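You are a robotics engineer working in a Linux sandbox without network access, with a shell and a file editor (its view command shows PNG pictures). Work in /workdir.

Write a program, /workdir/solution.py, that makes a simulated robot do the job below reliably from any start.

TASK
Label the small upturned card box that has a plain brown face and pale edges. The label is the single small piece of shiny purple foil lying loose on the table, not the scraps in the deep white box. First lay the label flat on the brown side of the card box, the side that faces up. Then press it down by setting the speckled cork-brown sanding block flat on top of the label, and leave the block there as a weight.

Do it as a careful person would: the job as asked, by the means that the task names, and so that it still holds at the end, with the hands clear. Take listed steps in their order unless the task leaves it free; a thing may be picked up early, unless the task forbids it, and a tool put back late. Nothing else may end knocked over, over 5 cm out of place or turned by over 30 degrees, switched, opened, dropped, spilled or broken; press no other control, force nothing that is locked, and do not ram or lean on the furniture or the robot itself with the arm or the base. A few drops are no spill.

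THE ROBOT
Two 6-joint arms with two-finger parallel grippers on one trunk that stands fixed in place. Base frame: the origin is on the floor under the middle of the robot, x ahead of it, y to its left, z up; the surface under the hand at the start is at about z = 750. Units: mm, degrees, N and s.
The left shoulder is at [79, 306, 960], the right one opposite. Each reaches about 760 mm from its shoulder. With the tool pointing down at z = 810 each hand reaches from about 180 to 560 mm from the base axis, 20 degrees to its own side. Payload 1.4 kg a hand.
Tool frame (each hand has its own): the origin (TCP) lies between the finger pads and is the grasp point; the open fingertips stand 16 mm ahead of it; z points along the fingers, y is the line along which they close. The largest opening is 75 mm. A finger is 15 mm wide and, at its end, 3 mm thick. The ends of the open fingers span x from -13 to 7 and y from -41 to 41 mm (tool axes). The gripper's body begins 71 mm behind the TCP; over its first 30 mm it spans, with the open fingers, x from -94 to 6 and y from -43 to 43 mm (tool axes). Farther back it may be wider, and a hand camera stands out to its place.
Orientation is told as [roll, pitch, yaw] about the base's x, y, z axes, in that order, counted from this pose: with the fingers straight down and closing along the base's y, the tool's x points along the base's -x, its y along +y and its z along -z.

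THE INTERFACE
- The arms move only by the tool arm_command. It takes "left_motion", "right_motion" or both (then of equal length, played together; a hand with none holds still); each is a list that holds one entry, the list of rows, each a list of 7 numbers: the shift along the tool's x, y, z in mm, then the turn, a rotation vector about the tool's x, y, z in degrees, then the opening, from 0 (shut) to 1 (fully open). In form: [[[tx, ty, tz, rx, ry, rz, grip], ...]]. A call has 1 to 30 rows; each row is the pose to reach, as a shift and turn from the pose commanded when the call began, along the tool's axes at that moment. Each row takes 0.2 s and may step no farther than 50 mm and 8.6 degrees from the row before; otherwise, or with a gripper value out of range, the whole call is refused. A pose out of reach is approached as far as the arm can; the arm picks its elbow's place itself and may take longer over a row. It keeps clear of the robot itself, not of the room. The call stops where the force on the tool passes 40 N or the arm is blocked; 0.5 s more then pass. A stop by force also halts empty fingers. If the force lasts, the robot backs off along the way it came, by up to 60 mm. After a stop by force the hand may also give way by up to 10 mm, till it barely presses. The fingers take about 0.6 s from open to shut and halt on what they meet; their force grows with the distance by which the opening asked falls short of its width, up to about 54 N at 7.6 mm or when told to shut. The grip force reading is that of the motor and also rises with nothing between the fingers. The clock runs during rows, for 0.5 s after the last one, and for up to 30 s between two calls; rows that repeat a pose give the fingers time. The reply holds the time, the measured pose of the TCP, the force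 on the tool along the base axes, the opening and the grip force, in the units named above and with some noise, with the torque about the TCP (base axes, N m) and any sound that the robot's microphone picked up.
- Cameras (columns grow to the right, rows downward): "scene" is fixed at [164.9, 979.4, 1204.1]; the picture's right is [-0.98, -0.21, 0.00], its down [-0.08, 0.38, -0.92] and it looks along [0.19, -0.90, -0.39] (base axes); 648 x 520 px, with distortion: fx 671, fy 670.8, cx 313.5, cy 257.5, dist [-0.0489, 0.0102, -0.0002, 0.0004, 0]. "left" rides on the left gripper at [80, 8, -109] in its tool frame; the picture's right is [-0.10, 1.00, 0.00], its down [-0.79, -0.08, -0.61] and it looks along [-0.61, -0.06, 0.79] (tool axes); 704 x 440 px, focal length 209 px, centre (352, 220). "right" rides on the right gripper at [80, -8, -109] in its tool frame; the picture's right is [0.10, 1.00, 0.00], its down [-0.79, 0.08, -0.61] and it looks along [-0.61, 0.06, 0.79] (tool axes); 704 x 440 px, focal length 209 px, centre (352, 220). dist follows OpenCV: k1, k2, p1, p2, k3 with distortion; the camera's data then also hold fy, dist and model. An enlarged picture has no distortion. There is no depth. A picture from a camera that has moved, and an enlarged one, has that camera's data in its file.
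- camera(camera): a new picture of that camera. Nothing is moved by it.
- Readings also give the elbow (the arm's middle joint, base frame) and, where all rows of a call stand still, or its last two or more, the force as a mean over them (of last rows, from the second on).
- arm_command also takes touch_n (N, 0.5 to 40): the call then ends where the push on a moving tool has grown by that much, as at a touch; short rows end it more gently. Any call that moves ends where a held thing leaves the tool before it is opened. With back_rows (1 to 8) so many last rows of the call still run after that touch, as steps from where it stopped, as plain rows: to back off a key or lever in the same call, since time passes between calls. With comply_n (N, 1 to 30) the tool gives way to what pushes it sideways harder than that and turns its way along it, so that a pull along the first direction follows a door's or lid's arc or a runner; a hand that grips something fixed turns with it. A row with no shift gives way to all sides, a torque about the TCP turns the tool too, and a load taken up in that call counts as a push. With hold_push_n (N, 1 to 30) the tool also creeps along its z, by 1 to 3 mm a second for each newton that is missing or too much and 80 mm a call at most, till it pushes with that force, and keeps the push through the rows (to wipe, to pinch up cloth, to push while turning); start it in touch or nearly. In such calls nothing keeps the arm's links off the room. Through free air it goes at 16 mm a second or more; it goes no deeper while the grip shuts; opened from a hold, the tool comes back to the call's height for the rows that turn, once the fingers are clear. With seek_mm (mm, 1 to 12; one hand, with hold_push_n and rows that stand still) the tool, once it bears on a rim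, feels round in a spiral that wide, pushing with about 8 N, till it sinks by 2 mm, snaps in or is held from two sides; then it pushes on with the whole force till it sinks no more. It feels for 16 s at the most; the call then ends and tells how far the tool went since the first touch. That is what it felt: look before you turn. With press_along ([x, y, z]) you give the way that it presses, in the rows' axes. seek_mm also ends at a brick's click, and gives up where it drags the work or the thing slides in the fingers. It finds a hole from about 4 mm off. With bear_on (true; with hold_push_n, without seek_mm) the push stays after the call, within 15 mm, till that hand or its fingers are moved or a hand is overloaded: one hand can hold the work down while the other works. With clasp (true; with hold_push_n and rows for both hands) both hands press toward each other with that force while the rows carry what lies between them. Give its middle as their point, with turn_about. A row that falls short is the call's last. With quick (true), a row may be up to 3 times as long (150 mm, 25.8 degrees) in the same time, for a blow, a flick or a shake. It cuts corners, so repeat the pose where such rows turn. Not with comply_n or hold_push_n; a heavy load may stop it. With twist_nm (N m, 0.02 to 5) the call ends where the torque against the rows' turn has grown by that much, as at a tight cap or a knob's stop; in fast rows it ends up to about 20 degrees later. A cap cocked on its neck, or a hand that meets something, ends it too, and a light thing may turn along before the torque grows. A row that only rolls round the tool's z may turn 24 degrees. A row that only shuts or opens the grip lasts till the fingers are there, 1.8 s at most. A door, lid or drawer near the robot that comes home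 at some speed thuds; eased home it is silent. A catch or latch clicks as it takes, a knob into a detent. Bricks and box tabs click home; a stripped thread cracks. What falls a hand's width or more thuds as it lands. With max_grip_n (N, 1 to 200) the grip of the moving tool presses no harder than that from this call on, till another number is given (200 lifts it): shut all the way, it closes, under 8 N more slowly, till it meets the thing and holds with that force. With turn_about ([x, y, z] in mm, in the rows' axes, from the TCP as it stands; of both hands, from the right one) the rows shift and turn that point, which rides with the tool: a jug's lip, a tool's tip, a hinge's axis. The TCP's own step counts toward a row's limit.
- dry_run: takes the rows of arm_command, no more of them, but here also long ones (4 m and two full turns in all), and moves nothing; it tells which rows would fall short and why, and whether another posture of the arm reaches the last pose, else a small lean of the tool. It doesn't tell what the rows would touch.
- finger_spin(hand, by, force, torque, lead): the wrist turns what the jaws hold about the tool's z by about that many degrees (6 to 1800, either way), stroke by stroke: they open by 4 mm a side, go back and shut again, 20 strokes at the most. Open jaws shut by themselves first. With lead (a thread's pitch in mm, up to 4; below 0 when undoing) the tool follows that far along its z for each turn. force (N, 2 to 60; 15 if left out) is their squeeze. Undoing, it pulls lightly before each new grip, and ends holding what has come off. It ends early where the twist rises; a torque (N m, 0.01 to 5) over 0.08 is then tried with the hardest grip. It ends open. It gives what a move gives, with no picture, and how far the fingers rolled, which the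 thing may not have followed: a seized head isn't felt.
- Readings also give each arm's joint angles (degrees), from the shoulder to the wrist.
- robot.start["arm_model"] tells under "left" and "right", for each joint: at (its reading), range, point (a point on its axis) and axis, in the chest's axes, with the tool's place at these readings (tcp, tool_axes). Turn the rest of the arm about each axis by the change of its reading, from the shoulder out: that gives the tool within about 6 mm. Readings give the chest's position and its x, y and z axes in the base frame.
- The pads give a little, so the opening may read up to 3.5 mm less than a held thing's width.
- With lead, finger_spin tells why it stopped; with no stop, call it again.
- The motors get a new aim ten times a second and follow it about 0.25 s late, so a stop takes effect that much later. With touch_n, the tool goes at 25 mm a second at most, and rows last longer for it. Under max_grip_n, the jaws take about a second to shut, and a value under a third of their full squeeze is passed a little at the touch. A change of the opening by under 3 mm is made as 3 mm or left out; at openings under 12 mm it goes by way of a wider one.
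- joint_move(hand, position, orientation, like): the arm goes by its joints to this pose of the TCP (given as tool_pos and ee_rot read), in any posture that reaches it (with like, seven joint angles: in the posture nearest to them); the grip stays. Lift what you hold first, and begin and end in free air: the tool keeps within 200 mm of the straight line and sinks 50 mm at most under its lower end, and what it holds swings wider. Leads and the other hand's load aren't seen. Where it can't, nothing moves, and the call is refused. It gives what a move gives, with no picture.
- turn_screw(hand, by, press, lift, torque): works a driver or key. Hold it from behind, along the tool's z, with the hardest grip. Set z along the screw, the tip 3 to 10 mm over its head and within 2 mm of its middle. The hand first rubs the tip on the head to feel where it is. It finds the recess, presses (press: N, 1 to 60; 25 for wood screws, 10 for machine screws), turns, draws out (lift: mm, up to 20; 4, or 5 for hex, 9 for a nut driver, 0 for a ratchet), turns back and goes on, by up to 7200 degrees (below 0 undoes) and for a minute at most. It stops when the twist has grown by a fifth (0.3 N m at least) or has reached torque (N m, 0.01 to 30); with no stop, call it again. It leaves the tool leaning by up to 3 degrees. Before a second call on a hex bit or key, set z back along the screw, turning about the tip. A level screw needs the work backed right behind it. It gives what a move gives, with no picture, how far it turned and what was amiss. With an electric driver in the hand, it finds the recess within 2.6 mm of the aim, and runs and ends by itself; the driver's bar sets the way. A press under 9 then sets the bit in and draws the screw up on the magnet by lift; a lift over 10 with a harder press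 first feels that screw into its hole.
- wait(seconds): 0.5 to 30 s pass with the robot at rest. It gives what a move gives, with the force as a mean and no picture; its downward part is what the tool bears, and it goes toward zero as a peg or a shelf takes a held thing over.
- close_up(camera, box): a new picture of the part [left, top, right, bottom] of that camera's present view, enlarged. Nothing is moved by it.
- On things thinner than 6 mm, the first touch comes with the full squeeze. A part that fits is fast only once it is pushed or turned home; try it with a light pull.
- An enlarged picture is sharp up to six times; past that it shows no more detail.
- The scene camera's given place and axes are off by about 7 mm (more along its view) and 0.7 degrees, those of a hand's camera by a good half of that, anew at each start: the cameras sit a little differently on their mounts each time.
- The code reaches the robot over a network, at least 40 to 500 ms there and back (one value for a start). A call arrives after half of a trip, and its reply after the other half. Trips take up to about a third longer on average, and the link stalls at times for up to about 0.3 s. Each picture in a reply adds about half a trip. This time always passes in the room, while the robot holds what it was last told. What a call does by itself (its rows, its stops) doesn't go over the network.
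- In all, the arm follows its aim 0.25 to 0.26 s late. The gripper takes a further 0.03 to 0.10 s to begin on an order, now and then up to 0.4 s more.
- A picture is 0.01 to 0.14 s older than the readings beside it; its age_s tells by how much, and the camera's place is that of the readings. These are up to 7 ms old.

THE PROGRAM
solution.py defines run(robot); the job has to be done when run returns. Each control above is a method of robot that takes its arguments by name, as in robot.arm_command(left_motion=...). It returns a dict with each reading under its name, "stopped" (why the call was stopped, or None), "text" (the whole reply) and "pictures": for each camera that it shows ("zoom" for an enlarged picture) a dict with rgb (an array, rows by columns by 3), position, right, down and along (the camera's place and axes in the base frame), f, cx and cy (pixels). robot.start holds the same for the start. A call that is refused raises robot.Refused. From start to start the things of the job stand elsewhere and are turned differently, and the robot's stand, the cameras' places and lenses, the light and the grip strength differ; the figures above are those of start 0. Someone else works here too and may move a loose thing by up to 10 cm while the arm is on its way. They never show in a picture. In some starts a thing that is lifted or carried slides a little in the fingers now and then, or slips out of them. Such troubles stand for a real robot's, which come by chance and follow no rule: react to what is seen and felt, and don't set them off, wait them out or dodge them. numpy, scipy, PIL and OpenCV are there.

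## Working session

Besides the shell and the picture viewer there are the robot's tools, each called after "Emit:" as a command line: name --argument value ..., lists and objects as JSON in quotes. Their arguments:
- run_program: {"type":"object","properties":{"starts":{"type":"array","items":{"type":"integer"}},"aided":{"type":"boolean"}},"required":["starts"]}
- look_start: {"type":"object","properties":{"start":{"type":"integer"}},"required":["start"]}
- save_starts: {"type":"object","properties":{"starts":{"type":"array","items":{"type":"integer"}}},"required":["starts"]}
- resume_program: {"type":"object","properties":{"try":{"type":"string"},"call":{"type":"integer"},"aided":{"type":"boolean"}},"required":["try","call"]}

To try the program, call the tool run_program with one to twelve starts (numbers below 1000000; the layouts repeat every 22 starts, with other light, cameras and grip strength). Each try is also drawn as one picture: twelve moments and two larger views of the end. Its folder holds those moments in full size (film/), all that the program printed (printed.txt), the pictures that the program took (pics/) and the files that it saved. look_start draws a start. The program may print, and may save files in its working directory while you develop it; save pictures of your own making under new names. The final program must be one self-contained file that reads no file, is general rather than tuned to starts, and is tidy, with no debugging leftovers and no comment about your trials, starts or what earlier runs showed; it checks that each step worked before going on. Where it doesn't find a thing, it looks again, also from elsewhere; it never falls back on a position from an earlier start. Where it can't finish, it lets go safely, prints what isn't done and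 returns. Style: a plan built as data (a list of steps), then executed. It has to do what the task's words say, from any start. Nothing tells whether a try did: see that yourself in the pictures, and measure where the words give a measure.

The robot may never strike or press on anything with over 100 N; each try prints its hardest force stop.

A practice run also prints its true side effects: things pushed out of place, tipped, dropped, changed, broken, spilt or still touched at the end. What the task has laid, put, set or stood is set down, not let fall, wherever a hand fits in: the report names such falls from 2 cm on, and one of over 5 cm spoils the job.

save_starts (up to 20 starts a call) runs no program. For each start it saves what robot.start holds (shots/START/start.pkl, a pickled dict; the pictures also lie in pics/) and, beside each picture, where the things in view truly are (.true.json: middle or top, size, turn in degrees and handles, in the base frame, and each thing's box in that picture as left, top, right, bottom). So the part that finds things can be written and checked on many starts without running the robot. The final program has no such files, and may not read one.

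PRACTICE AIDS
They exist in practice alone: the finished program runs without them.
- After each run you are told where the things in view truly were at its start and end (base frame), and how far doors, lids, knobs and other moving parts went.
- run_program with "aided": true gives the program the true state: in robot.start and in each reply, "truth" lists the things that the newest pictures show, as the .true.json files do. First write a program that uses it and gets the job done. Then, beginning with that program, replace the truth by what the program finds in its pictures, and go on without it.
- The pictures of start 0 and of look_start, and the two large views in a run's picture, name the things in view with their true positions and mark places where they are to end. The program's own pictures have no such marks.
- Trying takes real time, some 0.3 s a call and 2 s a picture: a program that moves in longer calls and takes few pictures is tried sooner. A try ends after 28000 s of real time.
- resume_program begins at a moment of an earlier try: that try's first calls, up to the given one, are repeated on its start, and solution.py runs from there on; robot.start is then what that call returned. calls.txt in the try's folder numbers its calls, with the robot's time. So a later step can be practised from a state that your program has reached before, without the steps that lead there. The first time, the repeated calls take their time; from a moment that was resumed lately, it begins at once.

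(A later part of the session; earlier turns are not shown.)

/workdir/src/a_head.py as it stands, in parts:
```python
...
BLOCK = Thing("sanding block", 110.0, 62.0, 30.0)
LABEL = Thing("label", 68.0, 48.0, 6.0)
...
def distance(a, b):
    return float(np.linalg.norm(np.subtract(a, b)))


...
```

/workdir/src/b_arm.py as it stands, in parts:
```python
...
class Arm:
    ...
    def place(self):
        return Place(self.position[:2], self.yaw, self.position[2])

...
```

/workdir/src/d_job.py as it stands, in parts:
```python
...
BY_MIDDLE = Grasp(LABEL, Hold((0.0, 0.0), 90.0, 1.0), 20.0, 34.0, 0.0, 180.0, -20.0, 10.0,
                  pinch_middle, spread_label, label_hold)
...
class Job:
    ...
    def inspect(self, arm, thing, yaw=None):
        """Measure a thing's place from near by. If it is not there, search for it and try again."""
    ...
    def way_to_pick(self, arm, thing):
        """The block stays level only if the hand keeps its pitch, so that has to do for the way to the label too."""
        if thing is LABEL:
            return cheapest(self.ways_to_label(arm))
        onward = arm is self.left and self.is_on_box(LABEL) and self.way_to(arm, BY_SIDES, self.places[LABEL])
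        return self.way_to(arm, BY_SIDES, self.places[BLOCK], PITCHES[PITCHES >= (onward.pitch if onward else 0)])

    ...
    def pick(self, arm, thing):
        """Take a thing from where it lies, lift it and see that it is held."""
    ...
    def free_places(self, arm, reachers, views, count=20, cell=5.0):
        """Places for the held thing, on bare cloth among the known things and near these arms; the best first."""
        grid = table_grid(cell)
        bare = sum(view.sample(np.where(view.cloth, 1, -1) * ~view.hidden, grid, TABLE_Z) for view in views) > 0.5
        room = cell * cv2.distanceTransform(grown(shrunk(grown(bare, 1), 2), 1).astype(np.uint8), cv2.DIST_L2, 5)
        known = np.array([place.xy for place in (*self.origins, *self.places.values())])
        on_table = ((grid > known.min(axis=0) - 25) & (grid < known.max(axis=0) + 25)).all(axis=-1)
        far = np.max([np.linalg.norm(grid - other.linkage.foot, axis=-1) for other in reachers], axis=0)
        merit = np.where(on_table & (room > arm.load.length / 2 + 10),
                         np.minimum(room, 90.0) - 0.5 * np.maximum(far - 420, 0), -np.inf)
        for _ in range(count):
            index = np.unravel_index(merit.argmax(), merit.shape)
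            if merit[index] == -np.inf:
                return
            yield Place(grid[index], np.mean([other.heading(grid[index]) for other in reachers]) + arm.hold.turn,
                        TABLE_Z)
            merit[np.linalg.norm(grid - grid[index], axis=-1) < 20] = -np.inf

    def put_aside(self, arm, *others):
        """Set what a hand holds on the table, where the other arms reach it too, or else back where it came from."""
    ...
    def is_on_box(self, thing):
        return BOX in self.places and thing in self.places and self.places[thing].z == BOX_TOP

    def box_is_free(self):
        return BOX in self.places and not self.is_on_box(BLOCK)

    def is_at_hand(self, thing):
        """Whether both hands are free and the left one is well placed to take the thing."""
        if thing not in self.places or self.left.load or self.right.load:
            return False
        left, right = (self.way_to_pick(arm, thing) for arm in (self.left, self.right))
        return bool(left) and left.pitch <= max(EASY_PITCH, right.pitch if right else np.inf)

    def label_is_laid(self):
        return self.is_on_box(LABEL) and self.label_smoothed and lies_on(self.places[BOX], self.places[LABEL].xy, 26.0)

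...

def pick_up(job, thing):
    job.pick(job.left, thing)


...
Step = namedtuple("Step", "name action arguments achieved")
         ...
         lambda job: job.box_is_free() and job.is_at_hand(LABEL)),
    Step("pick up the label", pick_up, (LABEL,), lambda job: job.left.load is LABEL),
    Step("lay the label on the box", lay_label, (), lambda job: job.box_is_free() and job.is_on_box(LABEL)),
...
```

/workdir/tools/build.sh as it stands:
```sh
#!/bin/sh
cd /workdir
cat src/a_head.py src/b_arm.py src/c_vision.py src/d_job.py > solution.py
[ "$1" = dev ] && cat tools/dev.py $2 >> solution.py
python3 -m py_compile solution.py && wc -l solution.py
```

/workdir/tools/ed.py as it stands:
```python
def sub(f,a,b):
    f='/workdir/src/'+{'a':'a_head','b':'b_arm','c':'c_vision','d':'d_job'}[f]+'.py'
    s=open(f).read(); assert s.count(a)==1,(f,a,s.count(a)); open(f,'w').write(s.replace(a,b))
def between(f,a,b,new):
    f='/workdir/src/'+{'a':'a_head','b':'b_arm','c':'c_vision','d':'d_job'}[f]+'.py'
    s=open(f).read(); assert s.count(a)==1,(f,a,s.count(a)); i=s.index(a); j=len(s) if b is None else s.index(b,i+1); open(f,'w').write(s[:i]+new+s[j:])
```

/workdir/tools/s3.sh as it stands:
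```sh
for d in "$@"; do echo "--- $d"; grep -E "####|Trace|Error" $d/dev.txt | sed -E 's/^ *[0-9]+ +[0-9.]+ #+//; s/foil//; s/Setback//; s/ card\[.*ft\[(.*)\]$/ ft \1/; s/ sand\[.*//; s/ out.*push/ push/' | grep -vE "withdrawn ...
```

```bash
cd /workdir && PYTHONPATH=tools python3 - <<'EOF'
from ed import *
sub('d','''        on_table = ((grid > known.min(axis=0) - 25) & (grid < known.max(axis=0) + 25)).all(axis=-1)
''','''        margin = [25.0, 70.0]  # little toward the robot, where the cloth hangs over the table's edge
        on_table = ((grid > known.min(axis=0) - margin) & (grid < known.max(axis=0) + margin)).all(axis=-1)
''')
sub('d','np.minimum(room, 90.0)','np.minimum(room, 110.0)')
sub('d','''    def label_is_laid(self):
''','''    def label_is_crowded(self):
        """Whether the block, not yet handled, lies so near that the label cannot be taken by a corner."""
        return (not self.origins and self.is_at_hand(BLOCK) and self.way_to_pick(self.left, LABEL).grasp is BY_MIDDLE
                and distance(self.places[BLOCK].xy, self.places[LABEL].xy) < 130)

    def label_is_laid(self):
''')
sub('d','''def pick_up(job, thing):
''','''def make_room(job):
    job.pick(job.left, BLOCK)
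    job.put_aside(job.left)
    job.inspect(job.left, LABEL)


def pick_up(job, thing):
''')
sub('d','''    Step("pick up the label", pick_up''','''    Step("make room round the label", make_room, (),
         lambda job: job.box_is_free() and job.is_at_hand(LABEL) and not job.label_is_crowded()),
    Step("pick up the label", pick_up''')
EOF
sh tools/build.sh dev
```

```text
1487 solution.py
```

Emit:
run_program --starts '[215,250,272,294]' --aided true

```text
start 215: the program ran to its end; ended at 158 s after 88 calls; force stops 0; side effects: none; picture: runs/068_start215/film.png
truly, at the start (base frame, mm): offcut of foil middle [275.0, 55.0, 754.0], its own corners [[233.0, 61.0, 761.0], [256.0, 19.0, 754.0], [317.0, 50.0, 756.0], [292.0, 91.0, 760.0]], 100% lying open; upturned card box middle [328.0, 301.0, 784.0], turned -58.0 degrees; sanding block middle [276.0, -132.0, 765.0], turned -101.0 degrees; swivel lid middle [447.0, 193.0, 780.0], turned to 128.7 degrees (shut 0.0, open 135.0); wooden box middle [269.0, 480.0, 846.0], turned 159.0 degrees; wooden pot middle [448.0, 128.0, 761.0], turned -80.0 degrees; wooden pot middle [390.0, 38.0, 758.0], turned -50.0 degrees; swivel lid middle [273.0, 496.0, 851.0], turned to -0.0 degrees (shut 0.0, open 135.0); wooden box middle [450.0, 105.0, 763.0], turned -86.0 degrees; swivel lid middle [397.0, 506.0, 866.0], turned to -0.0 degrees (shut 0.0, open 135.0); wooden box middle [397.0, 506.0, 849.0], turned -157.0 degrees; free end of the tape middle [233.0, -328.0, 828.0], slid to 0.0 (shut 0.0, open 45.0); wooden box middle [310.0, 527.0, 823.0], turned -70.0 degrees; tape roll middle [317.0, -326.0, 808.0], turned to 0.0 degrees (shut 0.0, open 360.0); wooden pot lid middle [507.0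, -138.0, 782.0], turned -108.0 degrees; swivel lid middle [488.0, 482.0, 833.0], turned to 0.0 degrees (shut 0.0, open 135.0)
truly, at the end (base frame, mm): upturned card box middle [328.0, 301.0, 784.0], turned -58.0 degrees; sanding block middle [332.0, 291.0, 834.0], turned 43.0 degrees; free end of the tape middle [233.0, -328.0, 828.0], slid to 0.0 (shut 0.0, open 45.0); tape roll middle [317.0, -326.0, 808.0], turned to 0.0 degrees (shut 0.0, open 360.0); wooden box middle [269.0, 480.0, 846.0], turned 159.0 degrees; swivel lid middle [273.0, 496.0, 851.0], turned to -0.0 degrees (shut 0.0, open 135.0); red tape dispenser middle [305.0, -326.0, 798.0], turned -89.0 degrees; small patterned box middle [282.0, -397.0, 758.0], turned -92.0 degrees; red gift box lid middle [286.0, -516.0, 783.0], turned -93.0 degrees; swivel lid middle [206.0, 512.0, 810.0], turned to -0.0 degrees (shut 0.0, open 135.0); wooden box middle [310.0, 527.0, 823.0], turned -70.0 degrees; wooden box middle [397.0, 506.0, 849.0], turned -157.0 degrees; wooden box middle [207.0, 528.0, 809.0], turned 169.0 degrees; swivel lid middle [208.0, 546.0, 809.0], turned to 0.0 degrees (shut 0.0, open 135.0); swivel lid middle [240.0, 571.0, 827.0], turned to -0.0 degrees (shut 0.0, open 135.0); wooden box middle [256.0, 573.0, 827.0], turned -82.0 degrees
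truly, parts that move: swivel lid turns from 0 (shut) to 135 (open) degrees: 128.7 at the start, 128.7 to 128.7 on the way, 128.7 at the end; swivel lid turns from 0 (shut) to 135 (open) degrees: -0 at the start, -0 to -0 on the way, -0 at the end; swivel lid turns from 0 (shut) to 135 (open) degrees: -0 at the start, -0 to -0 on the way, -0 at the end; free end of the tape slides from 0 (shut) to 45 (open) mm: 0 at the start, 0 to 0 on the way, 0 at the end; tape roll turns from 0 (shut) to 360 (open) degrees: 0 at the start, 0 to 0 on the way, 0 at the end; swivel lid turns from 0 (shut) to 135 (open) degrees: 0 at the start, 0 to 0 on the way, 0 at the end; swivel lid turns from 0 (shut) to 135 (open) degrees: 128.7 at the start, 128.7 to 128.7 on the way, 128.7 at the end; swivel lid turns from 0 (shut) to 135 (open) degrees: 0 at the start, 0 to 0 on the way, 0 at the end
bring the block within reach: the sanding block has gone from under the hand
Done: the label lies on the box, under the sanding block.

start 250: the program ran to its end; ended at 266 s after 159 calls; force stops 0; side effects: none; picture: runs/068_start250/film.png
truly, at the start (base frame, mm): offcut of foil middle [425.0, 205.0, 754.0], its own corners [[383.0, 211.0, 761.0], [406.0, 169.0, 754.0], [467.0, 200.0, 756.0], [442.0, 241.0, 760.0]], 100% lying open; upturned card box middle [437.0, 332.0, 784.0], turned -3.0 degrees; sanding block middle [432.0, 104.0, 765.0], turned 85.0 degrees; free end of the tape middle [383.0, -178.0, 828.0], slid to 0.0 (shut 0.0, open 45.0); tape roll middle [467.0, -176.0, 808.0], turned to 0.0 degrees (shut 0.0, open 360.0); red tape dispenser middle [455.0, -176.0, 798.0], turned -89.0 degrees; wooden box middle [419.0, 630.0, 846.0], turned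 159.0 degrees; swivel lid middle [423.0, 646.0, 851.0], turned to -0.0 degrees (shut 0.0, open 135.0); swivel lid middle [356.0, 662.0, 810.0], turned to -0.0 degrees (shut 0.0, open 135.0); wooden box middle [357.0, 678.0, 809.0], turned 169.0 degrees; small patterned box middle [432.0, -247.0, 758.0], turned -92.0 degrees; swivel lid middle [358.0, 696.0, 809.0], turned to 0.0 degrees (shut 0.0, open 135.0); wooden pot middle [540.0, 188.0, 758.0], turned -50.0 degrees; wooden box middle [460.0, 677.0, 823.0], turned -70.0 degrees; wooden box middle [359.0, 712.0, 809.0], turned 173.0 degrees; swivel lid middle [598.0, 343.0, 780.0], turned to 128.7 degrees (shut 0.0, open 135.0)
truly, at the end (base frame, mm): upturned card box middle [437.0, 332.0, 784.0], turned -3.0 degrees; sanding block middle [434.0, 332.0, 834.0], turned -108.0 degrees; red gift box lid middle [436.0, -366.0, 783.0], turned -93.0 degrees; free end of the tape middle [383.0, -178.0, 828.0], slid to 0.0 (shut 0.0, open 45.0); small patterned box middle [432.0, -247.0, 758.0], turned -92.0 degrees; lattice lid middle [465.0, -569.0, 784.0], turned to -0.0 degrees (shut 0.0, open 100.0); red tape dispenser middle [455.0, -176.0, 798.0], turned -89.0 degrees; lattice incense box middle [465.0, -568.0, 765.0], turned -5.0 degrees; wooden pot middle [540.0, 188.0, 758.0], turned -50.0 degrees; swivel lid middle [598.0, 343.0, 780.0], turned to 128.7 degrees (shut 0.0, open 135.0); wooden pot middle [598.0, 278.0, 761.0], turned -80.0 degrees; wooden box middle [600.0, 255.0, 763.0], turned -86.0 degrees; ribbon reel middle [638.0, -361.0, 774.0], turned -70.0 degrees; ribbon reel middle [633.0, -268.0, 774.0], turned -90.0 degrees; swivel lid middle [547.0, 656.0, 866.0], turned to -0.0 degrees (shut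 0.0, open 135.0); flattened cream paper packet middle [395.0, -742.0, 760.0], turned -93.0 degrees
truly, parts that move: free end of the tape slides from 0 (shut) to 45 (open) mm: 0 at the start, 0 to 0 on the way, 0 at the end; tape roll turns from 0 (shut) to 360 (open) degrees: 0 at the start, 0 to 0 on the way, 0 at the end; swivel lid turns from 0 (shut) to 135 (open) degrees: -0 at the start, -0 to -0 on the way, -0 at the end; swivel lid turns from 0 (shut) to 135 (open) degrees: -0 at the start, -0 to -0 on the way, -0 at the end; swivel lid turns from 0 (shut) to 135 (open) degrees: 0 at the start, 0 to 0 on the way, 0 at the end; swivel lid turns from 0 (shut) to 135 (open) degrees: 128.7 at the start, 128.7 to 128.7 on the way, 128.7 at the end; lattice lid turns from 0 (shut) to 100 (open) degrees: -0 at the start, -0 to -0 on the way, -0 at the end; swivel lid turns from 0 (shut) to 135 (open) degrees: -0 at the start, -0 to -0 on the way, -0 at the end
Done: the label lies on the box, under the sanding block.

start 272: the program ran to its end; ended at 236 s after 160 calls; force stops 0; side effects: none; picture: runs/068_start272/film.png
truly, at the start (base frame, mm): offcut of foil middle [425.0, 205.0, 754.0], its own corners [[383.0, 211.0, 761.0], [406.0, 169.0, 754.0], [467.0, 200.0, 756.0], [442.0, 241.0, 760.0]], 100% lying open; upturned card box middle [437.0, 332.0, 784.0], turned -3.0 degrees; sanding block middle [432.0, 104.0, 765.0], turned 85.0 degrees; free end of the tape middle [383.0, -178.0, 828.0], slid to 0.0 (shut 0.0, open 45.0); tape roll middle [467.0, -176.0, 808.0], turned to 0.0 degrees (shut 0.0, open 360.0); red tape dispenser middle [455.0, -176.0, 798.0], turned -89.0 degrees; small patterned box middle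 [432.0, -247.0, 758.0], turned -92.0 degrees; wooden box middle [419.0, 630.0, 846.0], turned 159.0 degrees; swivel lid middle [423.0, 646.0, 851.0], turned to -0.0 degrees (shut 0.0, open 135.0); wooden pot middle [540.0, 188.0, 758.0], turned -50.0 degrees; swivel lid middle [356.0, 662.0, 810.0], turned to -0.0 degrees (shut 0.0, open 135.0); ball of spoilt foil middle [599.0, -256.0, 910.0], turned 98.0 degrees; wooden box middle [357.0, 678.0, 809.0], turned 169.0 degrees; swivel lid middle [598.0, 343.0, 780.0], turned to 128.7 degrees (shut 0.0, open 135.0); red gift box lid middle [436.0, -366.0, 783.0], turned -93.0 degrees; swivel lid middle [358.0, 696.0, 809.0], turned to 0.0 degrees (shut 0.0, open 135.0)
truly, at the end (base frame, mm): upturned card box middle [437.0, 332.0, 784.0], turned -3.0 degrees; sanding block middle [431.0, 325.0, 834.0], turned 90.0 degrees; red gift box lid middle [436.0, -366.0, 783.0], turned -93.0 degrees; free end of the tape middle [383.0, -178.0, 828.0], slid to 0.0 (shut 0.0, open 45.0); small patterned box middle [432.0, -247.0, 758.0], turned -92.0 degrees; tape roll middle [467.0, -176.0, 808.0], turned to 0.0 degrees (shut 0.0, open 360.0); lattice lid middle [465.0, -569.0, 784.0], turned to -0.0 degrees (shut 0.0, open 100.0); red tape dispenser middle [455.0, -176.0, 798.0], turned -89.0 degrees; wooden box middle [419.0, 630.0, 846.0], turned 159.0 degrees; lattice incense box middle [465.0, -568.0, 765.0], turned -5.0 degrees; swivel lid middle [423.0, 646.0, 851.0], turned to -0.0 degrees (shut 0.0, open 135.0); swivel lid middle [356.0, 662.0, 810.0], turned to -0.0 degrees (shut 0.0, open 135.0); offcut of foil middle [611.0, -316.0, 933.0], its own corners [[572.0, -277.0, 920.0], [599.0, -371.0, 932.0], [652.0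, -355.0, 946.0], [626.0, -263.0, 927.0]], 100% lying open; wooden box middle [357.0, 678.0, 809.0], turned 169.0 degrees; wooden pot middle [540.0, 188.0, 758.0], turned -50.0 degrees; swivel lid middle [598.0, 343.0, 780.0], turned to 128.7 degrees (shut 0.0, open 135.0)
truly, parts that move: free end of the tape slides from 0 (shut) to 45 (open) mm: 0 at the start, 0 to 0 on the way, 0 at the end; tape roll turns from 0 (shut) to 360 (open) degrees: 0 at the start, 0 to 0 on the way, 0 at the end; swivel lid turns from 0 (shut) to 135 (open) degrees: -0 at the start, -0 to -0 on the way, -0 at the end; swivel lid turns from 0 (shut) to 135 (open) degrees: -0 at the start, -0 to -0 on the way, -0 at the end; swivel lid turns from 0 (shut) to 135 (open) degrees: 128.7 at the start, 128.7 to 128.7 on the way, 128.7 at the end; swivel lid turns from 0 (shut) to 135 (open) degrees: 0 at the start, 0 to 0 on the way, 0 at the end; lattice lid turns from 0 (shut) to 100 (open) degrees: -0 at the start, -0 to -0 on the way, -0 at the end; swivel lid turns from 0 (shut) to 135 (open) degrees: -0 at the start, -0 to -0 on the way, -0 at the end
pick up the block: the sanding block has gone from under the hand
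Done: the label lies on the box, under the sanding block.

start 294: the program ran to its end; ended at 206 s after 102 calls; force stops 0; side effects: none; picture: runs/068_start294/film.png
truly, at the start (base frame, mm): offcut of foil middle [425.0, 205.0, 754.0], its own corners [[383.0, 211.0, 761.0], [406.0, 169.0, 754.0], [467.0, 200.0, 756.0], [442.0, 241.0, 760.0]], 100% lying open; upturned card box middle [437.0, 332.0, 784.0], turned -3.0 degrees; sanding block middle [432.0, 104.0, 765.0], turned 85.0 degrees; free end of the tape middle [383.0, -178.0, 828.0], slid to 0.0 (shut 0.0, open 45.0); tape roll middle [467.0, -176.0, 808.0], turned to 0.0 degrees (shut 0.0, open 360.0); red tape dispenser middle [455.0, -176.0, 798.0], turned -89.0 degrees; small patterned box middle [432.0, -247.0, 758.0], turned -92.0 degrees; wooden pot middle [540.0, 188.0, 758.0], turned -50.0 degrees; ball of spoilt foil middle [599.0, -256.0, 910.0], turned 98.0 degrees; wooden box middle [419.0, 630.0, 846.0], turned 159.0 degrees; swivel lid middle [598.0, 343.0, 780.0], turned to 128.7 degrees (shut 0.0, open 135.0); red gift box lid middle [436.0, -366.0, 783.0], turned -93.0 degrees; red gift box middle [436.0, -366.0, 770.0], turned -93.0 degrees; wooden pot middle [598.0, 278.0, 761.0], turned -80.0 degrees; swivel lid middle [423.0, 646.0, 851.0], turned to -0.0 degrees (shut 0.0, open 135.0); wooden box middle [600.0, 255.0, 763.0], turned -86.0 degrees
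truly, at the end (base frame, mm): upturned card box middle [436.0, 332.0, 784.0], turned -3.0 degrees; sanding block middle [428.0, 328.0, 834.0], turned 91.0 degrees; red gift box lid middle [436.0, -366.0, 783.0], turned -93.0 degrees; red gift box middle [436.0, -366.0, 770.0], turned -93.0 degrees; free end of the tape middle [383.0, -178.0, 828.0], slid to 0.0 (shut 0.0, open 45.0); small patterned box middle [432.0, -247.0, 758.0], turned -92.0 degrees; tape roll middle [467.0, -176.0, 808.0], turned to 0.0 degrees (shut 0.0, open 360.0); lattice lid middle [465.0, -569.0, 784.0], turned to -0.0 degrees (shut 0.0, open 100.0); red tape dispenser middle [455.0, -176.0, 798.0], turned -89.0 degrees; lattice incense box middle [465.0, -568.0, 765.0], turned -5.0 degrees; offcut of foil middle [611.0, -316.0, 933.0], its own corners [[572.0, -277.0, 920.0], [599.0, -371.0, 932.0], [652.0, -355.0, 946.0], [626.0, -263.0, 927.0]], 100% lying open; wooden pot middle [540.0, 188.0, 758.0], turned -50.0 degrees; swivel lid middle [598.0, 343.0, 780.0], turned to 128.7 degrees (shut 0.0, open 135.0); ball of spoilt foil middle [649.0, -352.0, 910.0], turned -27.0 degrees; wooden pot middle [598.0, 278.0, 761.0], turned -80.0 degrees; offcut of foil middle [653.0, -385.0, 932.0], its own corners [[603.0, -369.0, 933.0], [619.0, -421.0, 938.0], [703.0, -399.0, 938.0], [687.0, -348.0, 932.0]], 100% lying open
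truly, parts that move: free end of the tape slides from 0 (shut) to 45 (open) mm: 0 at the start, 0 to 0 on the way, 0 at the end; tape roll turns from 0 (shut) to 360 (open) degrees: 0 at the start, 0 to 0 on the way, 0 at the end; swivel lid turns from 0 (shut) to 135 (open) degrees: 128.7 at the start, 128.7 to 128.7 on the way, 128.7 at the end; swivel lid turns from 0 (shut) to 135 (open) degrees: -0 at the start, -0 to -0 on the way, -0 at the end; lattice lid turns from 0 (shut) to 100 (open) degrees: -0 at the start, -0 to -0 on the way, -0 at the end; swivel lid turns from 0 (shut) to 135 (open) degrees: -0 at the start, -0 to -0 on the way, -0 at the end; swivel lid turns from 0 (shut) to 135 (open) degrees: 128.7 at the start, 128.7 to 128.7 on the way, 128.7 at the end; swivel lid turns from 0 (shut) to 135 (open) degrees: -0 at the start, -0 to -0 on the way, -0 at the end
Done: the label lies on the box, under the sanding block.
```

```bash
cd /workdir && sh tools/s3.sh runs/068* | grep -v "DOWN.*push\(4\|14\)"; for d in runs/068_start2[579]*; do echo $d; grep -E "=====|withdrawn sand" $d/dev.txt | cut -c1-100 | tr '\n' ';'; echo; done
```

```text
--- runs/068_start215
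 DOWN c3 [-3.5 22.8] h5 push5 F9 p0 rel30
 SHUT w0.8 [280, 57, 755] L56/69 W49/42 y37 z[0, 1, 4, 8] o0.98
 LETGO [333, 304, 824] L58/59 W47/43 y40 z[4, 0, 8, 12] o1.00
 DOWN c3 [-7.4 17.6] h11 push7 F8 p0 rel-17
 lay  [330, 297, 822] L66/61 W48/47 y44 z[4, 0, 7, 1] o1.00 
!!!!! bring the block within reach ('the sanding block has gone from under the hand') [330, 297, 822
 END t158 [331, 302, 819] L66/70 W50/48 y45 z[0, 0, 0, 0] o1.00 ft 819.0, 849.0
--- runs/068_start250
 DOWN c1 [ 20.1  25.6] h10 push5 F7 p0 rel-47
 SHUT w1.4 [427, 205, 754] L45/41 W45/38 y3 z[0, 11, 5, 16] o0.63
 LETGO [443, 330, 823] L52/47 W45/44 y67 z[0, 11, 0, 14] o0.75
 lay  [441, 324, 822] L56/48 W45/49 y69 z[1, 12, 0, 3] o0.84 
 END t266 [436, 341, 819] L64/47 W49/49 y73 z[0, 0, 0, 0] o0.93 ft 819.0, 849.0
--- runs/068_start272
 DOWN c1 [ 20.7  21.7] h9 push5 F6 p0 rel-46
 SHUT w1.6 [425, 205, 754] L39/32 W45/37 y31 z[0, 9, 13, 7] o0.61
 LETGO [441, 330, 824] L47/42 W43/34 y89 z[0, 9, 13, 10] o0.69
 lay  [439, 325, 823] L49/49 W43/38 y89 z[0, 9, 7, 4] o0.72 
!!!!! pick up the block ('the sanding block has gone from under the hand') [436, 329, 821] L61/65 W4
 END t236 [436, 329, 819] L62/65 W47/50 y90 z[0, 0, 0, 0] o0.99 ft 819.0, 849.0
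--- runs/068_start294
 DOWN c1 [ 1.  -1.9] h5 push5 F7 p0 rel3
 SHUT w1.1 [419, 202, 754] L67/57 W42/48 y33 z[7, 0, 5, 12] o1.00
 LETGO [440, 328, 824] L66/58 W43/46 y93 z[7, 0, 6, 17] o1.00
 DOWN c1 [-0.4 14. ] h0 push7 F8 p0 rel40
 lay  [434, 332, 821] L67/56 W42/47 y90 z[5, 0, 8, 12] o1.00 
 END t206 [434, 332, 819] L70/58 W43/50 y91 z[0, 0, 0, 0] o1.00 ft 819.0, 849.0
runs/068_start250
  0   0.0 ===== find the card box;  4   9.9 ===== make room round the label; 33  70.4 ####   withdrawn sand[405.0, 111.0, 765.0] y150.0 ft[750.0, 780.0]; 35  72.4 ===== pick up the label; 53 100.2 ===== lay the label on the box; 74 132.8 ===== smooth the label out;129 212.6 ===== pick up the block;139 231.7 ===== set the block on the label;155 257.6 ####   withdrawn sand[434.0, 332.0, 834.0] y-108.0 ft[819.0, 849.0];157 259.2 ===== take the hands clear;
runs/068_start272
  0   0.0 ===== find the card box;  4   9.2 ===== make room round the label; 39  67.5 ####   withdrawn sand[401.0, 108.0, 765.0] y148.0 ft[750.0, 780.0]; 41  69.4 ===== pick up the label; 59  98.0 ===== lay the label on the box; 80 134.7 ===== smooth the label out;121 180.0 ===== pick up the block;127 189.7 ===== pick up the block;137 204.0 ===== set the block on the label;156 228.0 ####   withdrawn sand[431.0, 325.0, 834.0] y90.0 ft[819.0, 849.0];158 229.4 ===== take the hands clear;
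runs/068_start294
  0   0.0 ===== find the card box;  4  10.4 ===== make room round the label; 30  72.1 ####   withdrawn sand[407.0, 40.0, 765.0] y140.0 ft[750.0, 780.0]; 32  74.8 ===== pick up the label; 48 102.4 ===== lay the label on the box; 69 143.2 ===== smooth the label out; 69 143.2 ===== pick up the block; 79 164.9 ===== set the block on the label; 98 196.4 ####   withdrawn sand[428.0, 328.0, 834.0] y91.0 ft[819.0, 849.0];100 198.2 ===== take the hands clear;
```

```bash
cd /workdir && PYTHONPATH=tools python3 - <<'EOF'
from ed import *
sub('d','''        known = np.array([place.xy for place in (*self.origins, *self.places.values())])
''','''        if LABEL in self.places and not self.is_on_box(LABEL):  # a hand has yet to get at it
            room = np.minimum(room, np.linalg.norm(grid - self.places[LABEL].xy, axis=-1) - 80)
        known = np.array([place.xy for place in (*self.origins, *self.places.values())])
''')
EOF
sh tools/build.sh dev
```

```text
1489 solution.py
```

Emit:
run_program --starts '[250,272,228,216,217,218]' --aided true

```text
start 250: the program ran to its end; ended at 199 s after 107 calls; force stops 0; side effects: none; picture: runs/069_start250/film.png
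truly, at the start (base frame, mm): offcut of foil middle [425.0, 205.0, 754.0], its own corners [[383.0, 211.0, 761.0], [406.0, 169.0, 754.0], [467.0, 200.0, 756.0], [442.0, 241.0, 760.0]], 100% lying open; upturned card box middle [437.0, 332.0, 784.0], turned -3.0 degrees; sanding block middle [432.0, 104.0, 765.0], turned 85.0 degrees; free end of the tape middle [383.0, -178.0, 828.0], slid to 0.0 (shut 0.0, open 45.0); tape roll middle [467.0, -176.0, 808.0], turned to 0.0 degrees (shut 0.0, open 360.0); red tape dispenser middle [455.0, -176.0, 798.0], turned -89.0 degrees; wooden box middle [419.0, 630.0, 846.0], turned 159.0 degrees; swivel lid middle [423.0, 646.0, 851.0], turned to -0.0 degrees (shut 0.0, open 135.0); swivel lid middle [356.0, 662.0, 810.0], turned to -0.0 degrees (shut 0.0, open 135.0); wooden box middle [357.0, 678.0, 809.0], turned 169.0 degrees; small patterned box middle [432.0, -247.0, 758.0], turned -92.0 degrees; swivel lid middle [358.0, 696.0, 809.0], turned to 0.0 degrees (shut 0.0, open 135.0); wooden pot middle [540.0, 188.0, 758.0], turned -50.0 degrees; wooden box middle [460.0, 677.0, 823.0], turned -70.0 degrees; wooden box middle [359.0, 712.0, 809.0], turned 173.0 degrees; swivel lid middle [598.0, 343.0, 780.0], turned to 128.7 degrees (shut 0.0, open 135.0)
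truly, at the end (base frame, mm): upturned card box middle [437.0, 332.0, 784.0], turned -3.0 degrees; sanding block middle [429.0, 328.0, 834.0], turned 93.0 degrees; red gift box lid middle [436.0, -366.0, 783.0], turned -93.0 degrees; free end of the tape middle [383.0, -178.0, 828.0], slid to 0.0 (shut 0.0, open 45.0); small patterned box middle [432.0, -247.0, 758.0], turned -92.0 degrees; lattice lid middle [465.0, -569.0, 784.0], turned to -0.0 degrees (shut 0.0, open 100.0); red tape dispenser middle [455.0, -176.0, 798.0], turned -89.0 degrees; lattice incense box middle [465.0, -568.0, 765.0], turned -5.0 degrees; offcut of foil middle [611.0, -316.0, 933.0], its own corners [[572.0, -277.0, 920.0], [599.0, -371.0, 932.0], [652.0, -355.0, 946.0], [626.0, -263.0, 927.0]], 100% lying open; wooden pot middle [540.0, 188.0, 758.0], turned -50.0 degrees; swivel lid middle [598.0, 343.0, 780.0], turned to 128.7 degrees (shut 0.0, open 135.0); wooden pot middle [598.0, 278.0, 761.0], turned -80.0 degrees; offcut of foil middle [653.0, -385.0, 932.0], its own corners [[603.0, -369.0, 933.0], [619.0, -421.0, 938.0], [703.0, -399.0, 938.0], [687.0, -348.0, 932.0]], 100% lying open; wooden box middle [600.0, 255.0, 763.0], turned -86.0 degrees; ribbon reel middle [638.0, -361.0, 774.0], turned -70.0 degrees; ball of spoilt foil middle [676.0, -393.0, 911.0], turned 114.0 degrees
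truly, parts that move: free end of the tape slides from 0 (shut) to 45 (open) mm: 0 at the start, 0 to 0 on the way, 0 at the end; tape roll turns from 0 (shut) to 360 (open) degrees: 0 at the start, 0 to 0 on the way, 0 at the end; swivel lid turns from 0 (shut) to 135 (open) degrees: -0 at the start, -0 to -0 on the way, -0 at the end; swivel lid turns from 0 (shut) to 135 (open) degrees: -0 at the start, -0 to -0 on the way, -0 at the end; swivel lid turns from 0 (shut) to 135 (open) degrees: 0 at the start, 0 to 0 on the way, 0 at the end; swivel lid turns from 0 (shut) to 135 (open) degrees: 128.7 at the start, 128.7 to 128.7 on the way, 128.7 at the end; lattice lid turns from 0 (shut) to 100 (open) degrees: -0 at the start, -0 to -0 on the way, -0 at the end; swivel lid turns from 0 (shut) to 135 (open) degrees: -0 at the start, -0 to -0 on the way, -0 at the end
Done: the label lies on the box, under the sanding block.

start 272: the program ran to its end; ended at 184 s after 113 calls; force stops 0; side effects: none; picture: runs/069_start272/film.png
truly, at the start (base frame, mm): offcut of foil middle [425.0, 205.0, 754.0], its own corners [[383.0, 211.0, 761.0], [406.0, 169.0, 754.0], [467.0, 200.0, 756.0], [442.0, 241.0, 760.0]], 100% lying open; upturned card box middle [437.0, 332.0, 784.0], turned -3.0 degrees; sanding block middle [432.0, 104.0, 765.0], turned 85.0 degrees; free end of the tape middle [383.0, -178.0, 828.0], slid to 0.0 (shut 0.0, open 45.0); tape roll middle [467.0, -176.0, 808.0], turned to 0.0 degrees (shut 0.0, open 360.0); red tape dispenser middle [455.0, -176.0, 798.0], turned -89.0 degrees; small patterned box middle [432.0, -247.0, 758.0], turned -92.0 degrees; wooden box middle [419.0, 630.0, 846.0], turned 159.0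 degrees; swivel lid middle [423.0, 646.0, 851.0], turned to -0.0 degrees (shut 0.0, open 135.0); wooden pot middle [540.0, 188.0, 758.0], turned -50.0 degrees; swivel lid middle [356.0, 662.0, 810.0], turned to -0.0 degrees (shut 0.0, open 135.0); ball of spoilt foil middle [599.0, -256.0, 910.0], turned 98.0 degrees; wooden box middle [357.0, 678.0, 809.0], turned 169.0 degrees; swivel lid middle [598.0, 343.0, 780.0], turned to 128.7 degrees (shut 0.0, open 135.0); red gift box lid middle [436.0, -366.0, 783.0], turned -93.0 degrees; swivel lid middle [358.0, 696.0, 809.0], turned to 0.0 degrees (shut 0.0, open 135.0)
truly, at the end (base frame, mm): upturned card box middle [437.0, 332.0, 784.0], turned -3.0 degrees; sanding block middle [433.0, 325.0, 834.0], turned 91.0 degrees; red gift box lid middle [436.0, -366.0, 783.0], turned -93.0 degrees; free end of the tape middle [383.0, -178.0, 828.0], slid to 0.0 (shut 0.0, open 45.0); small patterned box middle [432.0, -247.0, 758.0], turned -92.0 degrees; tape roll middle [467.0, -176.0, 808.0], turned to 0.0 degrees (shut 0.0, open 360.0); lattice lid middle [465.0, -569.0, 784.0], turned to -0.0 degrees (shut 0.0, open 100.0); red tape dispenser middle [455.0, -176.0, 798.0], turned -89.0 degrees; wooden box middle [419.0, 630.0, 846.0], turned 159.0 degrees; lattice incense box middle [465.0, -568.0, 765.0], turned -5.0 degrees; swivel lid middle [423.0, 646.0, 851.0], turned to -0.0 degrees (shut 0.0, open 135.0); swivel lid middle [356.0, 662.0, 810.0], turned to -0.0 degrees (shut 0.0, open 135.0); offcut of foil middle [611.0, -316.0, 933.0], its own corners [[572.0, -277.0, 920.0], [599.0, -371.0, 932.0], [652.0, -355.0, 946.0], [626.0, -263.0, 927.0]], 100% lying open; wooden box middle [357.0, 678.0, 809.0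], turned 169.0 degrees; wooden pot middle [540.0, 188.0, 758.0], turned -50.0 degrees; swivel lid middle [598.0, 343.0, 780.0], turned to 128.7 degrees (shut 0.0, open 135.0)
truly, parts that move: free end of the tape slides from 0 (shut) to 45 (open) mm: 0 at the start, 0 to 0 on the way, 0 at the end; tape roll turns from 0 (shut) to 360 (open) degrees: 0 at the start, 0 to 0 on the way, 0 at the end; swivel lid turns from 0 (shut) to 135 (open) degrees: -0 at the start, -0 to -0 on the way, -0 at the end; swivel lid turns from 0 (shut) to 135 (open) degrees: -0 at the start, -0 to -0 on the way, -0 at the end; swivel lid turns from 0 (shut) to 135 (open) degrees: 128.7 at the start, 128.7 to 128.7 on the way, 128.7 at the end; swivel lid turns from 0 (shut) to 135 (open) degrees: 0 at the start, 0 to 0 on the way, 0 at the end; lattice lid turns from 0 (shut) to 100 (open) degrees: -0 at the start, -0 to -0 on the way, -0 at the end; swivel lid turns from 0 (shut) to 135 (open) degrees: -0 at the start, -0 to -0 on the way, -0 at the end
Done: the label lies on the box, under the sanding block.

start 228: the program ran to its end; ended at 192 s after 110 calls; force stops 0; side effects: none; picture: runs/069_start228/film.png
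truly, at the start (base frame, mm): offcut of foil middle [425.0, 205.0, 754.0], its own corners [[383.0, 211.0, 761.0], [406.0, 169.0, 754.0], [467.0, 200.0, 756.0], [442.0, 241.0, 760.0]], 100% lying open; upturned card box middle [437.0, 332.0, 784.0], turned -3.0 degrees; sanding block middle [432.0, 104.0, 765.0], turned 85.0 degrees; free end of the tape middle [383.0, -178.0, 828.0], slid to 0.0 (shut 0.0, open 45.0); tape roll middle [467.0, -176.0, 808.0], turned to 0.0 degrees (shut 0.0, open 360.0); red tape dispenser middle [455.0, -176.0, 798.0], turned -89.0 degrees; small patterned box middle [432.0, -247.0, 758.0], turned -92.0 degrees; wooden pot middle [540.0, 188.0, 758.0], turned -50.0 degrees; wooden box middle [419.0, 630.0, 846.0], turned 159.0 degrees; swivel lid middle [598.0, 343.0, 780.0], turned to 128.7 degrees (shut 0.0, open 135.0); swivel lid middle [423.0, 646.0, 851.0], turned to -0.0 degrees (shut 0.0, open 135.0); wooden pot lid middle [657.0, 12.0, 782.0], turned -108.0 degrees; ball of spoilt foil middle [599.0, -256.0, 910.0], turned 98.0 degrees; wooden pot middle [598.0, 278.0, 761.0], turned -80.0 degrees; wooden box middle [600.0, 255.0, 763.0], turned -86.0 degrees; swivel lid middle [356.0, 662.0, 810.0], turned to -0.0 degrees (shut 0.0, open 135.0)
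truly, at the end (base frame, mm): upturned card box middle [437.0, 332.0, 784.0], turned -3.0 degrees; sanding block middle [425.0, 328.0, 834.0], turned 91.0 degrees; red gift box lid middle [436.0, -366.0, 783.0], turned -93.0 degrees; free end of the tape middle [383.0, -178.0, 828.0], slid to 0.0 (shut 0.0, open 45.0); small patterned box middle [432.0, -247.0, 758.0], turned -92.0 degrees; lattice lid middle [465.0, -569.0, 784.0], turned to -0.0 degrees (shut 0.0, open 100.0); red tape dispenser middle [455.0, -176.0, 798.0], turned -89.0 degrees; lattice incense box middle [465.0, -568.0, 765.0], turned -5.0 degrees; offcut of foil middle [611.0, -316.0, 933.0], its own corners [[572.0, -277.0, 920.0], [599.0, -371.0, 932.0], [652.0, -355.0, 946.0], [626.0, -263.0, 927.0]], 100% lying open; wooden pot middle [540.0, 188.0, 758.0], turned -50.0 degrees; swivel lid middle [598.0, 343.0, 780.0], turned to 128.7 degrees (shut 0.0, open 135.0); ball of spoilt foil middle [649.0, -352.0, 910.0], turned -27.0 degrees; wooden pot middle [598.0, 278.0, 761.0], turned -80.0 degrees; offcut of foil middle [653.0, -385.0, 932.0], its own corners [[603.0, -369.0, 933.0], [619.0, -421.0, 938.0], [703.0, -399.0, 938.0], [687.0, -348.0, 932.0]], 100% lying open; wooden box middle [600.0, 255.0, 763.0], turned -86.0 degrees; ribbon reel middle [638.0, -361.0, 774.0], turned -70.0 degrees
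truly, parts that move: free end of the tape slides from 0 (shut) to 45 (open) mm: 0 at the start, 0 to 0 on the way, 0 at the end; tape roll turns from 0 (shut) to 360 (open) degrees: 0 at the start, 0 to 0 on the way, 0 at the end; swivel lid turns from 0 (shut) to 135 (open) degrees: 128.7 at the start, 128.7 to 128.7 on the way, 128.7 at the end; swivel lid turns from 0 (shut) to 135 (open) degrees: -0 at the start, -0 to -0 on the way, -0 at the end; swivel lid turns from 0 (shut) to 135 (open) degrees: -0 at the start, -0 to -0 on the way, -0 at the end; lattice lid turns from 0 (shut) to 100 (open) degrees: -0 at the start, -0 to -0 on the way, -0 at the end; swivel lid turns from 0 (shut) to 135 (open) degrees: -0 at the start, -0 to -0 on the way, -0 at the end; swivel lid turns from 0 (shut) to 135 (open) degrees: 128.7 at the start, 128.7 to 128.7 on the way, 128.7 at the end
Done: the label lies on the box, under the sanding block.

start 216: the program ran to its end; ended at 128 s after 73 calls; force stops 0; side effects: none; picture: runs/069_start216/film.png
truly, at the start (base frame, mm): offcut of foil middle [325.0, 205.0, 754.0], its own corners [[283.0, 211.0, 761.0], [306.0, 169.0, 754.0], [367.0, 200.0, 756.0], [342.0, 241.0, 760.0]], 100% lying open; upturned card box middle [379.0, 444.0, 784.0], turned -35.0 degrees; sanding block middle [382.0, 64.0, 765.0], turned 40.0 degrees; free end of the tape middle [283.0, -178.0, 828.0], slid to 0.0 (shut 0.0, open 45.0); tape roll middle [367.0, -176.0, 808.0], turned to 0.0 degrees (shut 0.0, open 360.0); red tape dispenser middle [355.0, -176.0, 798.0], turned -89.0 degrees; wooden pot middle [440.0, 188.0, 758.0], turned -50.0 degrees; wooden pot lid middle [557.0, 12.0, 782.0], turned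 -108.0 degrees; wooden pot middle [555.0, -9.0, 779.0], turned -115.0 degrees; wooden pot middle [549.0, -19.0, 762.0], turned -61.0 degrees; wooden pot lid middle [553.0, -42.0, 774.0], turned -87.0 degrees; small patterned box middle [332.0, -247.0, 758.0], turned -92.0 degrees; swivel lid middle [498.0, 343.0, 780.0], turned to 128.7 degrees (shut 0.0, open 135.0); wooden pot middle [498.0, 278.0, 761.0], turned -80.0 degrees; wooden box middle [500.0, 255.0, 763.0], turned -86.0 degrees; wooden pot middle [586.0, 0.0, 783.0], turned 123.0 degrees
truly, at the end (base frame, mm): upturned card box middle [379.0, 444.0, 784.0], turned -35.0 degrees; sanding block middle [383.0, 441.0, 834.0], turned -115.0 degrees; red gift box lid middle [336.0, -366.0, 783.0], turned -93.0 degrees; free end of the tape middle [283.0, -178.0, 828.0], slid to 0.0 (shut 0.0, open 45.0); small patterned box middle [332.0, -247.0, 758.0], turned -92.0 degrees; ball of spoilt foil middle [497.0, -345.0, 911.0], turned -74.0 degrees; offcut of foil middle [511.0, -316.0, 933.0], its own corners [[472.0, -277.0, 920.0], [499.0, -371.0, 932.0], [552.0, -355.0, 946.0], [526.0, -263.0, 927.0]], 100% lying open; ball of spoilt foil middle [516.0, -393.0, 910.0], turned 67.0 degrees; ball of spoilt foil middle [510.0, -435.0, 903.0], turned -11.0 degrees; tape roll middle [367.0, -176.0, 808.0], turned to 0.0 degrees (shut 0.0, open 360.0); pressed wad of spoilt foil middle [514.0, -394.0, 871.0], turned -109.0 degrees; ball of spoilt foil middle [499.0, -256.0, 910.0], turned 98.0 degrees; lattice lid middle [365.0, -568.0, 784.0], turned to -0.0 degrees (shut 0.0, open 100.0); ball of spoilt foil middle [520.0, -303.0, 911.0], turned -168.0 degrees; pressed wad of spoilt foil middle [497.0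, -255.0, 871.0], turned 34.0 degrees; red tape dispenser middle [355.0, -176.0, 798.0], turned -89.0 degrees
truly, parts that move: free end of the tape slides from 0 (shut) to 45 (open) mm: 0 at the start, 0 to 0 on the way, 0 at the end; tape roll turns from 0 (shut) to 360 (open) degrees: 0 at the start, 0 to 0 on the way, 0 at the end; swivel lid turns from 0 (shut) to 135 (open) degrees: 128.7 at the start, 128.7 to 128.7 on the way, 128.7 at the end; lattice lid turns from 0 (shut) to 100 (open) degrees: -0 at the start, -0 to -0 on the way, -0 at the end; swivel lid turns from 0 (shut) to 135 (open) degrees: 128.7 at the start, 128.7 to 128.7 on the way, 128.7 at the end; swivel lid turns from 0 (shut) to 135 (open) degrees: -0 at the start, -0 to -0 on the way, -0 at the end; swivel lid turns from 0 (shut) to 135 (open) degrees: -0 at the start, -0 to -0 on the way, -0 at the end; swivel lid turns from 0 (shut) to 135 (open) degrees: 0 at the start, 0 to 0 on the way, 0 at the end
Done: the label lies on the box, under the sanding block.

start 217: the program ran to its end; ended at 143 s after 89 calls; force stops 0; side effects: none; picture: runs/069_start217/film.png
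truly, at the start (base frame, mm): offcut of foil middle [375.0, 155.0, 754.0], its own corners [[333.0, 161.0, 761.0], [356.0, 119.0, 754.0], [417.0, 150.0, 756.0], [392.0, 191.0, 760.0]], 100% lying open; upturned card box middle [401.0, 424.0, 784.0], turned 161.0 degrees; sanding block middle [327.0, -25.0, 765.0], turned 159.0 degrees; wooden box middle [369.0, 580.0, 846.0], turned 159.0 degrees; swivel lid middle [373.0, 596.0, 851.0], turned to -0.0 degrees (shut 0.0, open 135.0); swivel lid middle [306.0, 612.0, 810.0], turned to -0.0 degrees (shut 0.0, open 135.0); wooden box middle [307.0, 628.0, 809.0], turned 169.0 degrees; wooden box middle [410.0, 627.0, 823.0], turned -70.0 degrees; swivel lid middle [308.0, 646.0, 809.0], turned to 0.0 degrees (shut 0.0, open 135.0); free end of the tape middle [333.0, -228.0, 828.0], slid to 0.0 (shut 0.0, open 45.0); swivel lid middle [497.0, 606.0, 866.0], turned to -0.0 degrees (shut 0.0, open 135.0); wooden pot middle [490.0, 138.0, 758.0], turned -50.0 degrees; wooden box middle [497.0, 606.0, 849.0], turned -157.0 degrees; wooden box middle [309.0, 662.0, 809.0], turned 173.0 degrees; swivel lid middle [340.0, 671.0, 827.0], turned to -0.0 degrees (shut 0.0, open 135.0); wooden box middle [356.0, 673.0, 827.0], turned -82.0 degrees
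truly, at the end (base frame, mm): upturned card box middle [401.0, 424.0, 784.0], turned 161.0 degrees; sanding block middle [406.0, 423.0, 834.0], turned -127.0 degrees; free end of the tape middle [333.0, -228.0, 828.0], slid to 0.0 (shut 0.0, open 45.0); red gift box lid middle [386.0, -416.0, 783.0], turned -93.0 degrees; small patterned box middle [382.0, -297.0, 758.0], turned -92.0 degrees; tape roll middle [417.0, -226.0, 808.0], turned to 0.0 degrees (shut 0.0, open 360.0); wooden box middle [369.0, 580.0, 846.0], turned 159.0 degrees; red tape dispenser middle [405.0, -226.0, 798.0], turned -89.0 degrees; swivel lid middle [373.0, 596.0, 851.0], turned to -0.0 degrees (shut 0.0, open 135.0); swivel lid middle [306.0, 612.0, 810.0], turned to -0.0 degrees (shut 0.0, open 135.0); wooden box middle [307.0, 628.0, 809.0], turned 169.0 degrees; lattice lid middle [415.0, -618.0, 784.0], turned to -0.0 degrees (shut 0.0, open 100.0); swivel lid middle [308.0, 646.0, 809.0], turned to 0.0 degrees (shut 0.0, open 135.0); wooden box middle [410.0, 627.0, 823.0], turned -70.0 degrees; swivel lid middle [548.0, 293.0, 780.0], turned to 128.7 degrees (shut 0.0, open 135.0); lattice incense box middle [415.0, -618.0, 765.0], turned -5.0 degrees
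truly, parts that move: swivel lid turns from 0 (shut) to 135 (open) degrees: -0 at the start, -0 to -0 on the way, -0 at the end; swivel lid turns from 0 (shut) to 135 (open) degrees: -0 at the start, -0 to -0 on the way, -0 at the end; swivel lid turns from 0 (shut) to 135 (open) degrees: 0 at the start, 0 to 0 on the way, 0 at the end; free end of the tape slides from 0 (shut) to 45 (open) mm: 0 at the start, 0 to 0 on the way, 0 at the end; swivel lid turns from 0 (shut) to 135 (open) degrees: -0 at the start, -0 to -0 on the way, -0 at the end; swivel lid turns from 0 (shut) to 135 (open) degrees: -0 at the start, -0 to -0 on the way, -0 at the end; tape roll turns from 0 (shut) to 360 (open) degrees: 0 at the start, 0 to 0 on the way, 0 at the end; swivel lid turns from 0 (shut) to 135 (open) degrees: 0 at the start, 0 to 0 on the way, 0 at the end
Done: the label lies on the box, under the sanding block.

start 218: the program ran to its end; ended at 126 s after 74 calls; force stops 0; side effects: none; picture: runs/069_start218/film.png
truly, at the start (base frame, mm): offcut of foil middle [325.0, 305.0, 754.0], its own corners [[283.0, 311.0, 761.0], [306.0, 269.0, 754.0], [367.0, 300.0, 756.0], [342.0, 341.0, 760.0]], 100% lying open; upturned card box middle [306.0, 496.0, 784.0], turned 125.0 degrees; sanding block middle [352.0, 165.0, 765.0], turned -14.0 degrees; free end of the tape middle [283.0, -78.0, 828.0], slid to 0.0 (shut 0.0, open 45.0); tape roll middle [367.0, -76.0, 808.0], turned to 0.0 degrees (shut 0.0, open 360.0); red tape dispenser middle [355.0, -76.0, 798.0], turned -89.0 degrees; small patterned box middle [332.0, -147.0, 758.0], turned -92.0 degrees; ball of spoilt foil middle [499.0, -156.0, 910.0], turned 98.0 degrees;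 wooden pot middle [440.0, 288.0, 758.0], turned -50.0 degrees; red gift box lid middle [336.0, -266.0, 783.0], turned -93.0 degrees; wooden pot middle [553.0, 23.0, 780.0], turned -95.0 degrees; wooden pot lid middle [553.0, 58.0, 774.0], turned -87.0 degrees; wooden pot middle [547.0, 45.0, 762.0], turned -142.0 degrees; offcut of foil middle [512.0, -216.0, 933.0], its own corners [[472.0, -177.0, 920.0], [499.0, -271.0, 932.0], [552.0, -255.0, 946.0], [526.0, -163.0, 927.0]], 100% lying open; wooden box middle [500.0, 355.0, 763.0], turned -86.0 degrees; wooden pot middle [555.0, 91.0, 779.0], turned -115.0 degrees
truly, at the end (base frame, mm): upturned card box middle [306.0, 496.0, 784.0], turned 125.0 degrees; sanding block middle [318.0, 491.0, 834.0], turned 33.0 degrees; lattice lid middle [365.0, -468.0, 784.0], turned to -0.0 degrees (shut 0.0, open 100.0); red gift box lid middle [336.0, -266.0, 783.0], turned -93.0 degrees; lattice incense box middle [365.0, -468.0, 765.0], turned -5.0 degrees; wooden pot middle [440.0, 288.0, 758.0], turned -50.0 degrees; wooden box middle [500.0, 355.0, 763.0], turned -86.0 degrees; wooden pot middle [498.0, 378.0, 761.0], turned -80.0 degrees; swivel lid middle [498.0, 443.0, 780.0], turned to 128.7 degrees (shut 0.0, open 135.0); small patterned box middle [332.0, -147.0, 758.0], turned -92.0 degrees; flattened cream paper packet middle [295.0, -642.0, 760.0], turned -93.0 degrees; cream paper packet middle [296.0, -654.0, 775.0]; free end of the tape middle [283.0, -78.0, 828.0], slid to 0.0 (shut 0.0, open 45.0); ball of spoilt foil middle [499.0, -156.0, 910.0], turned 98.0 degrees; cream paper packet middle [380.0, -661.0, 775.0]; shallow white box middle [382.0, -660.0, 780.0], turned -97.0 degrees
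truly, parts that move: free end of the tape slides from 0 (shut) to 45 (open) mm: 0 at the start, 0 to 0 on the way, 0 at the end; tape roll turns from 0 (shut) to 360 (open) degrees: 0 at the start, 0 to 0 on the way, 0 at the end; swivel lid turns from 0 (shut) to 135 (open) degrees: 128.7 at the start, 128.7 to 128.7 on the way, 128.7 at the end; lattice lid turns from 0 (shut) to 100 (open) degrees: -0 at the start, -0 to -0 on the way, -0 at the end; swivel lid turns from 0 (shut) to 135 (open) degrees: 128.7 at the start, 128.7 to 128.7 on the way, 128.7 at the end; swivel lid turns from 0 (shut) to 135 (open) degrees: -0 at the start, -0 to -0 on the way, -0 at the end; swivel lid turns from 0 (shut) to 135 (open) degrees: -0 at the start, -0 to -0 on the way, -0 at the end; swivel lid turns from 0 (shut) to 135 (open) degrees: -0 at the start, -0 to -0 on the way, -0 at the end
Done: the label lies on the box, under the sanding block.
```

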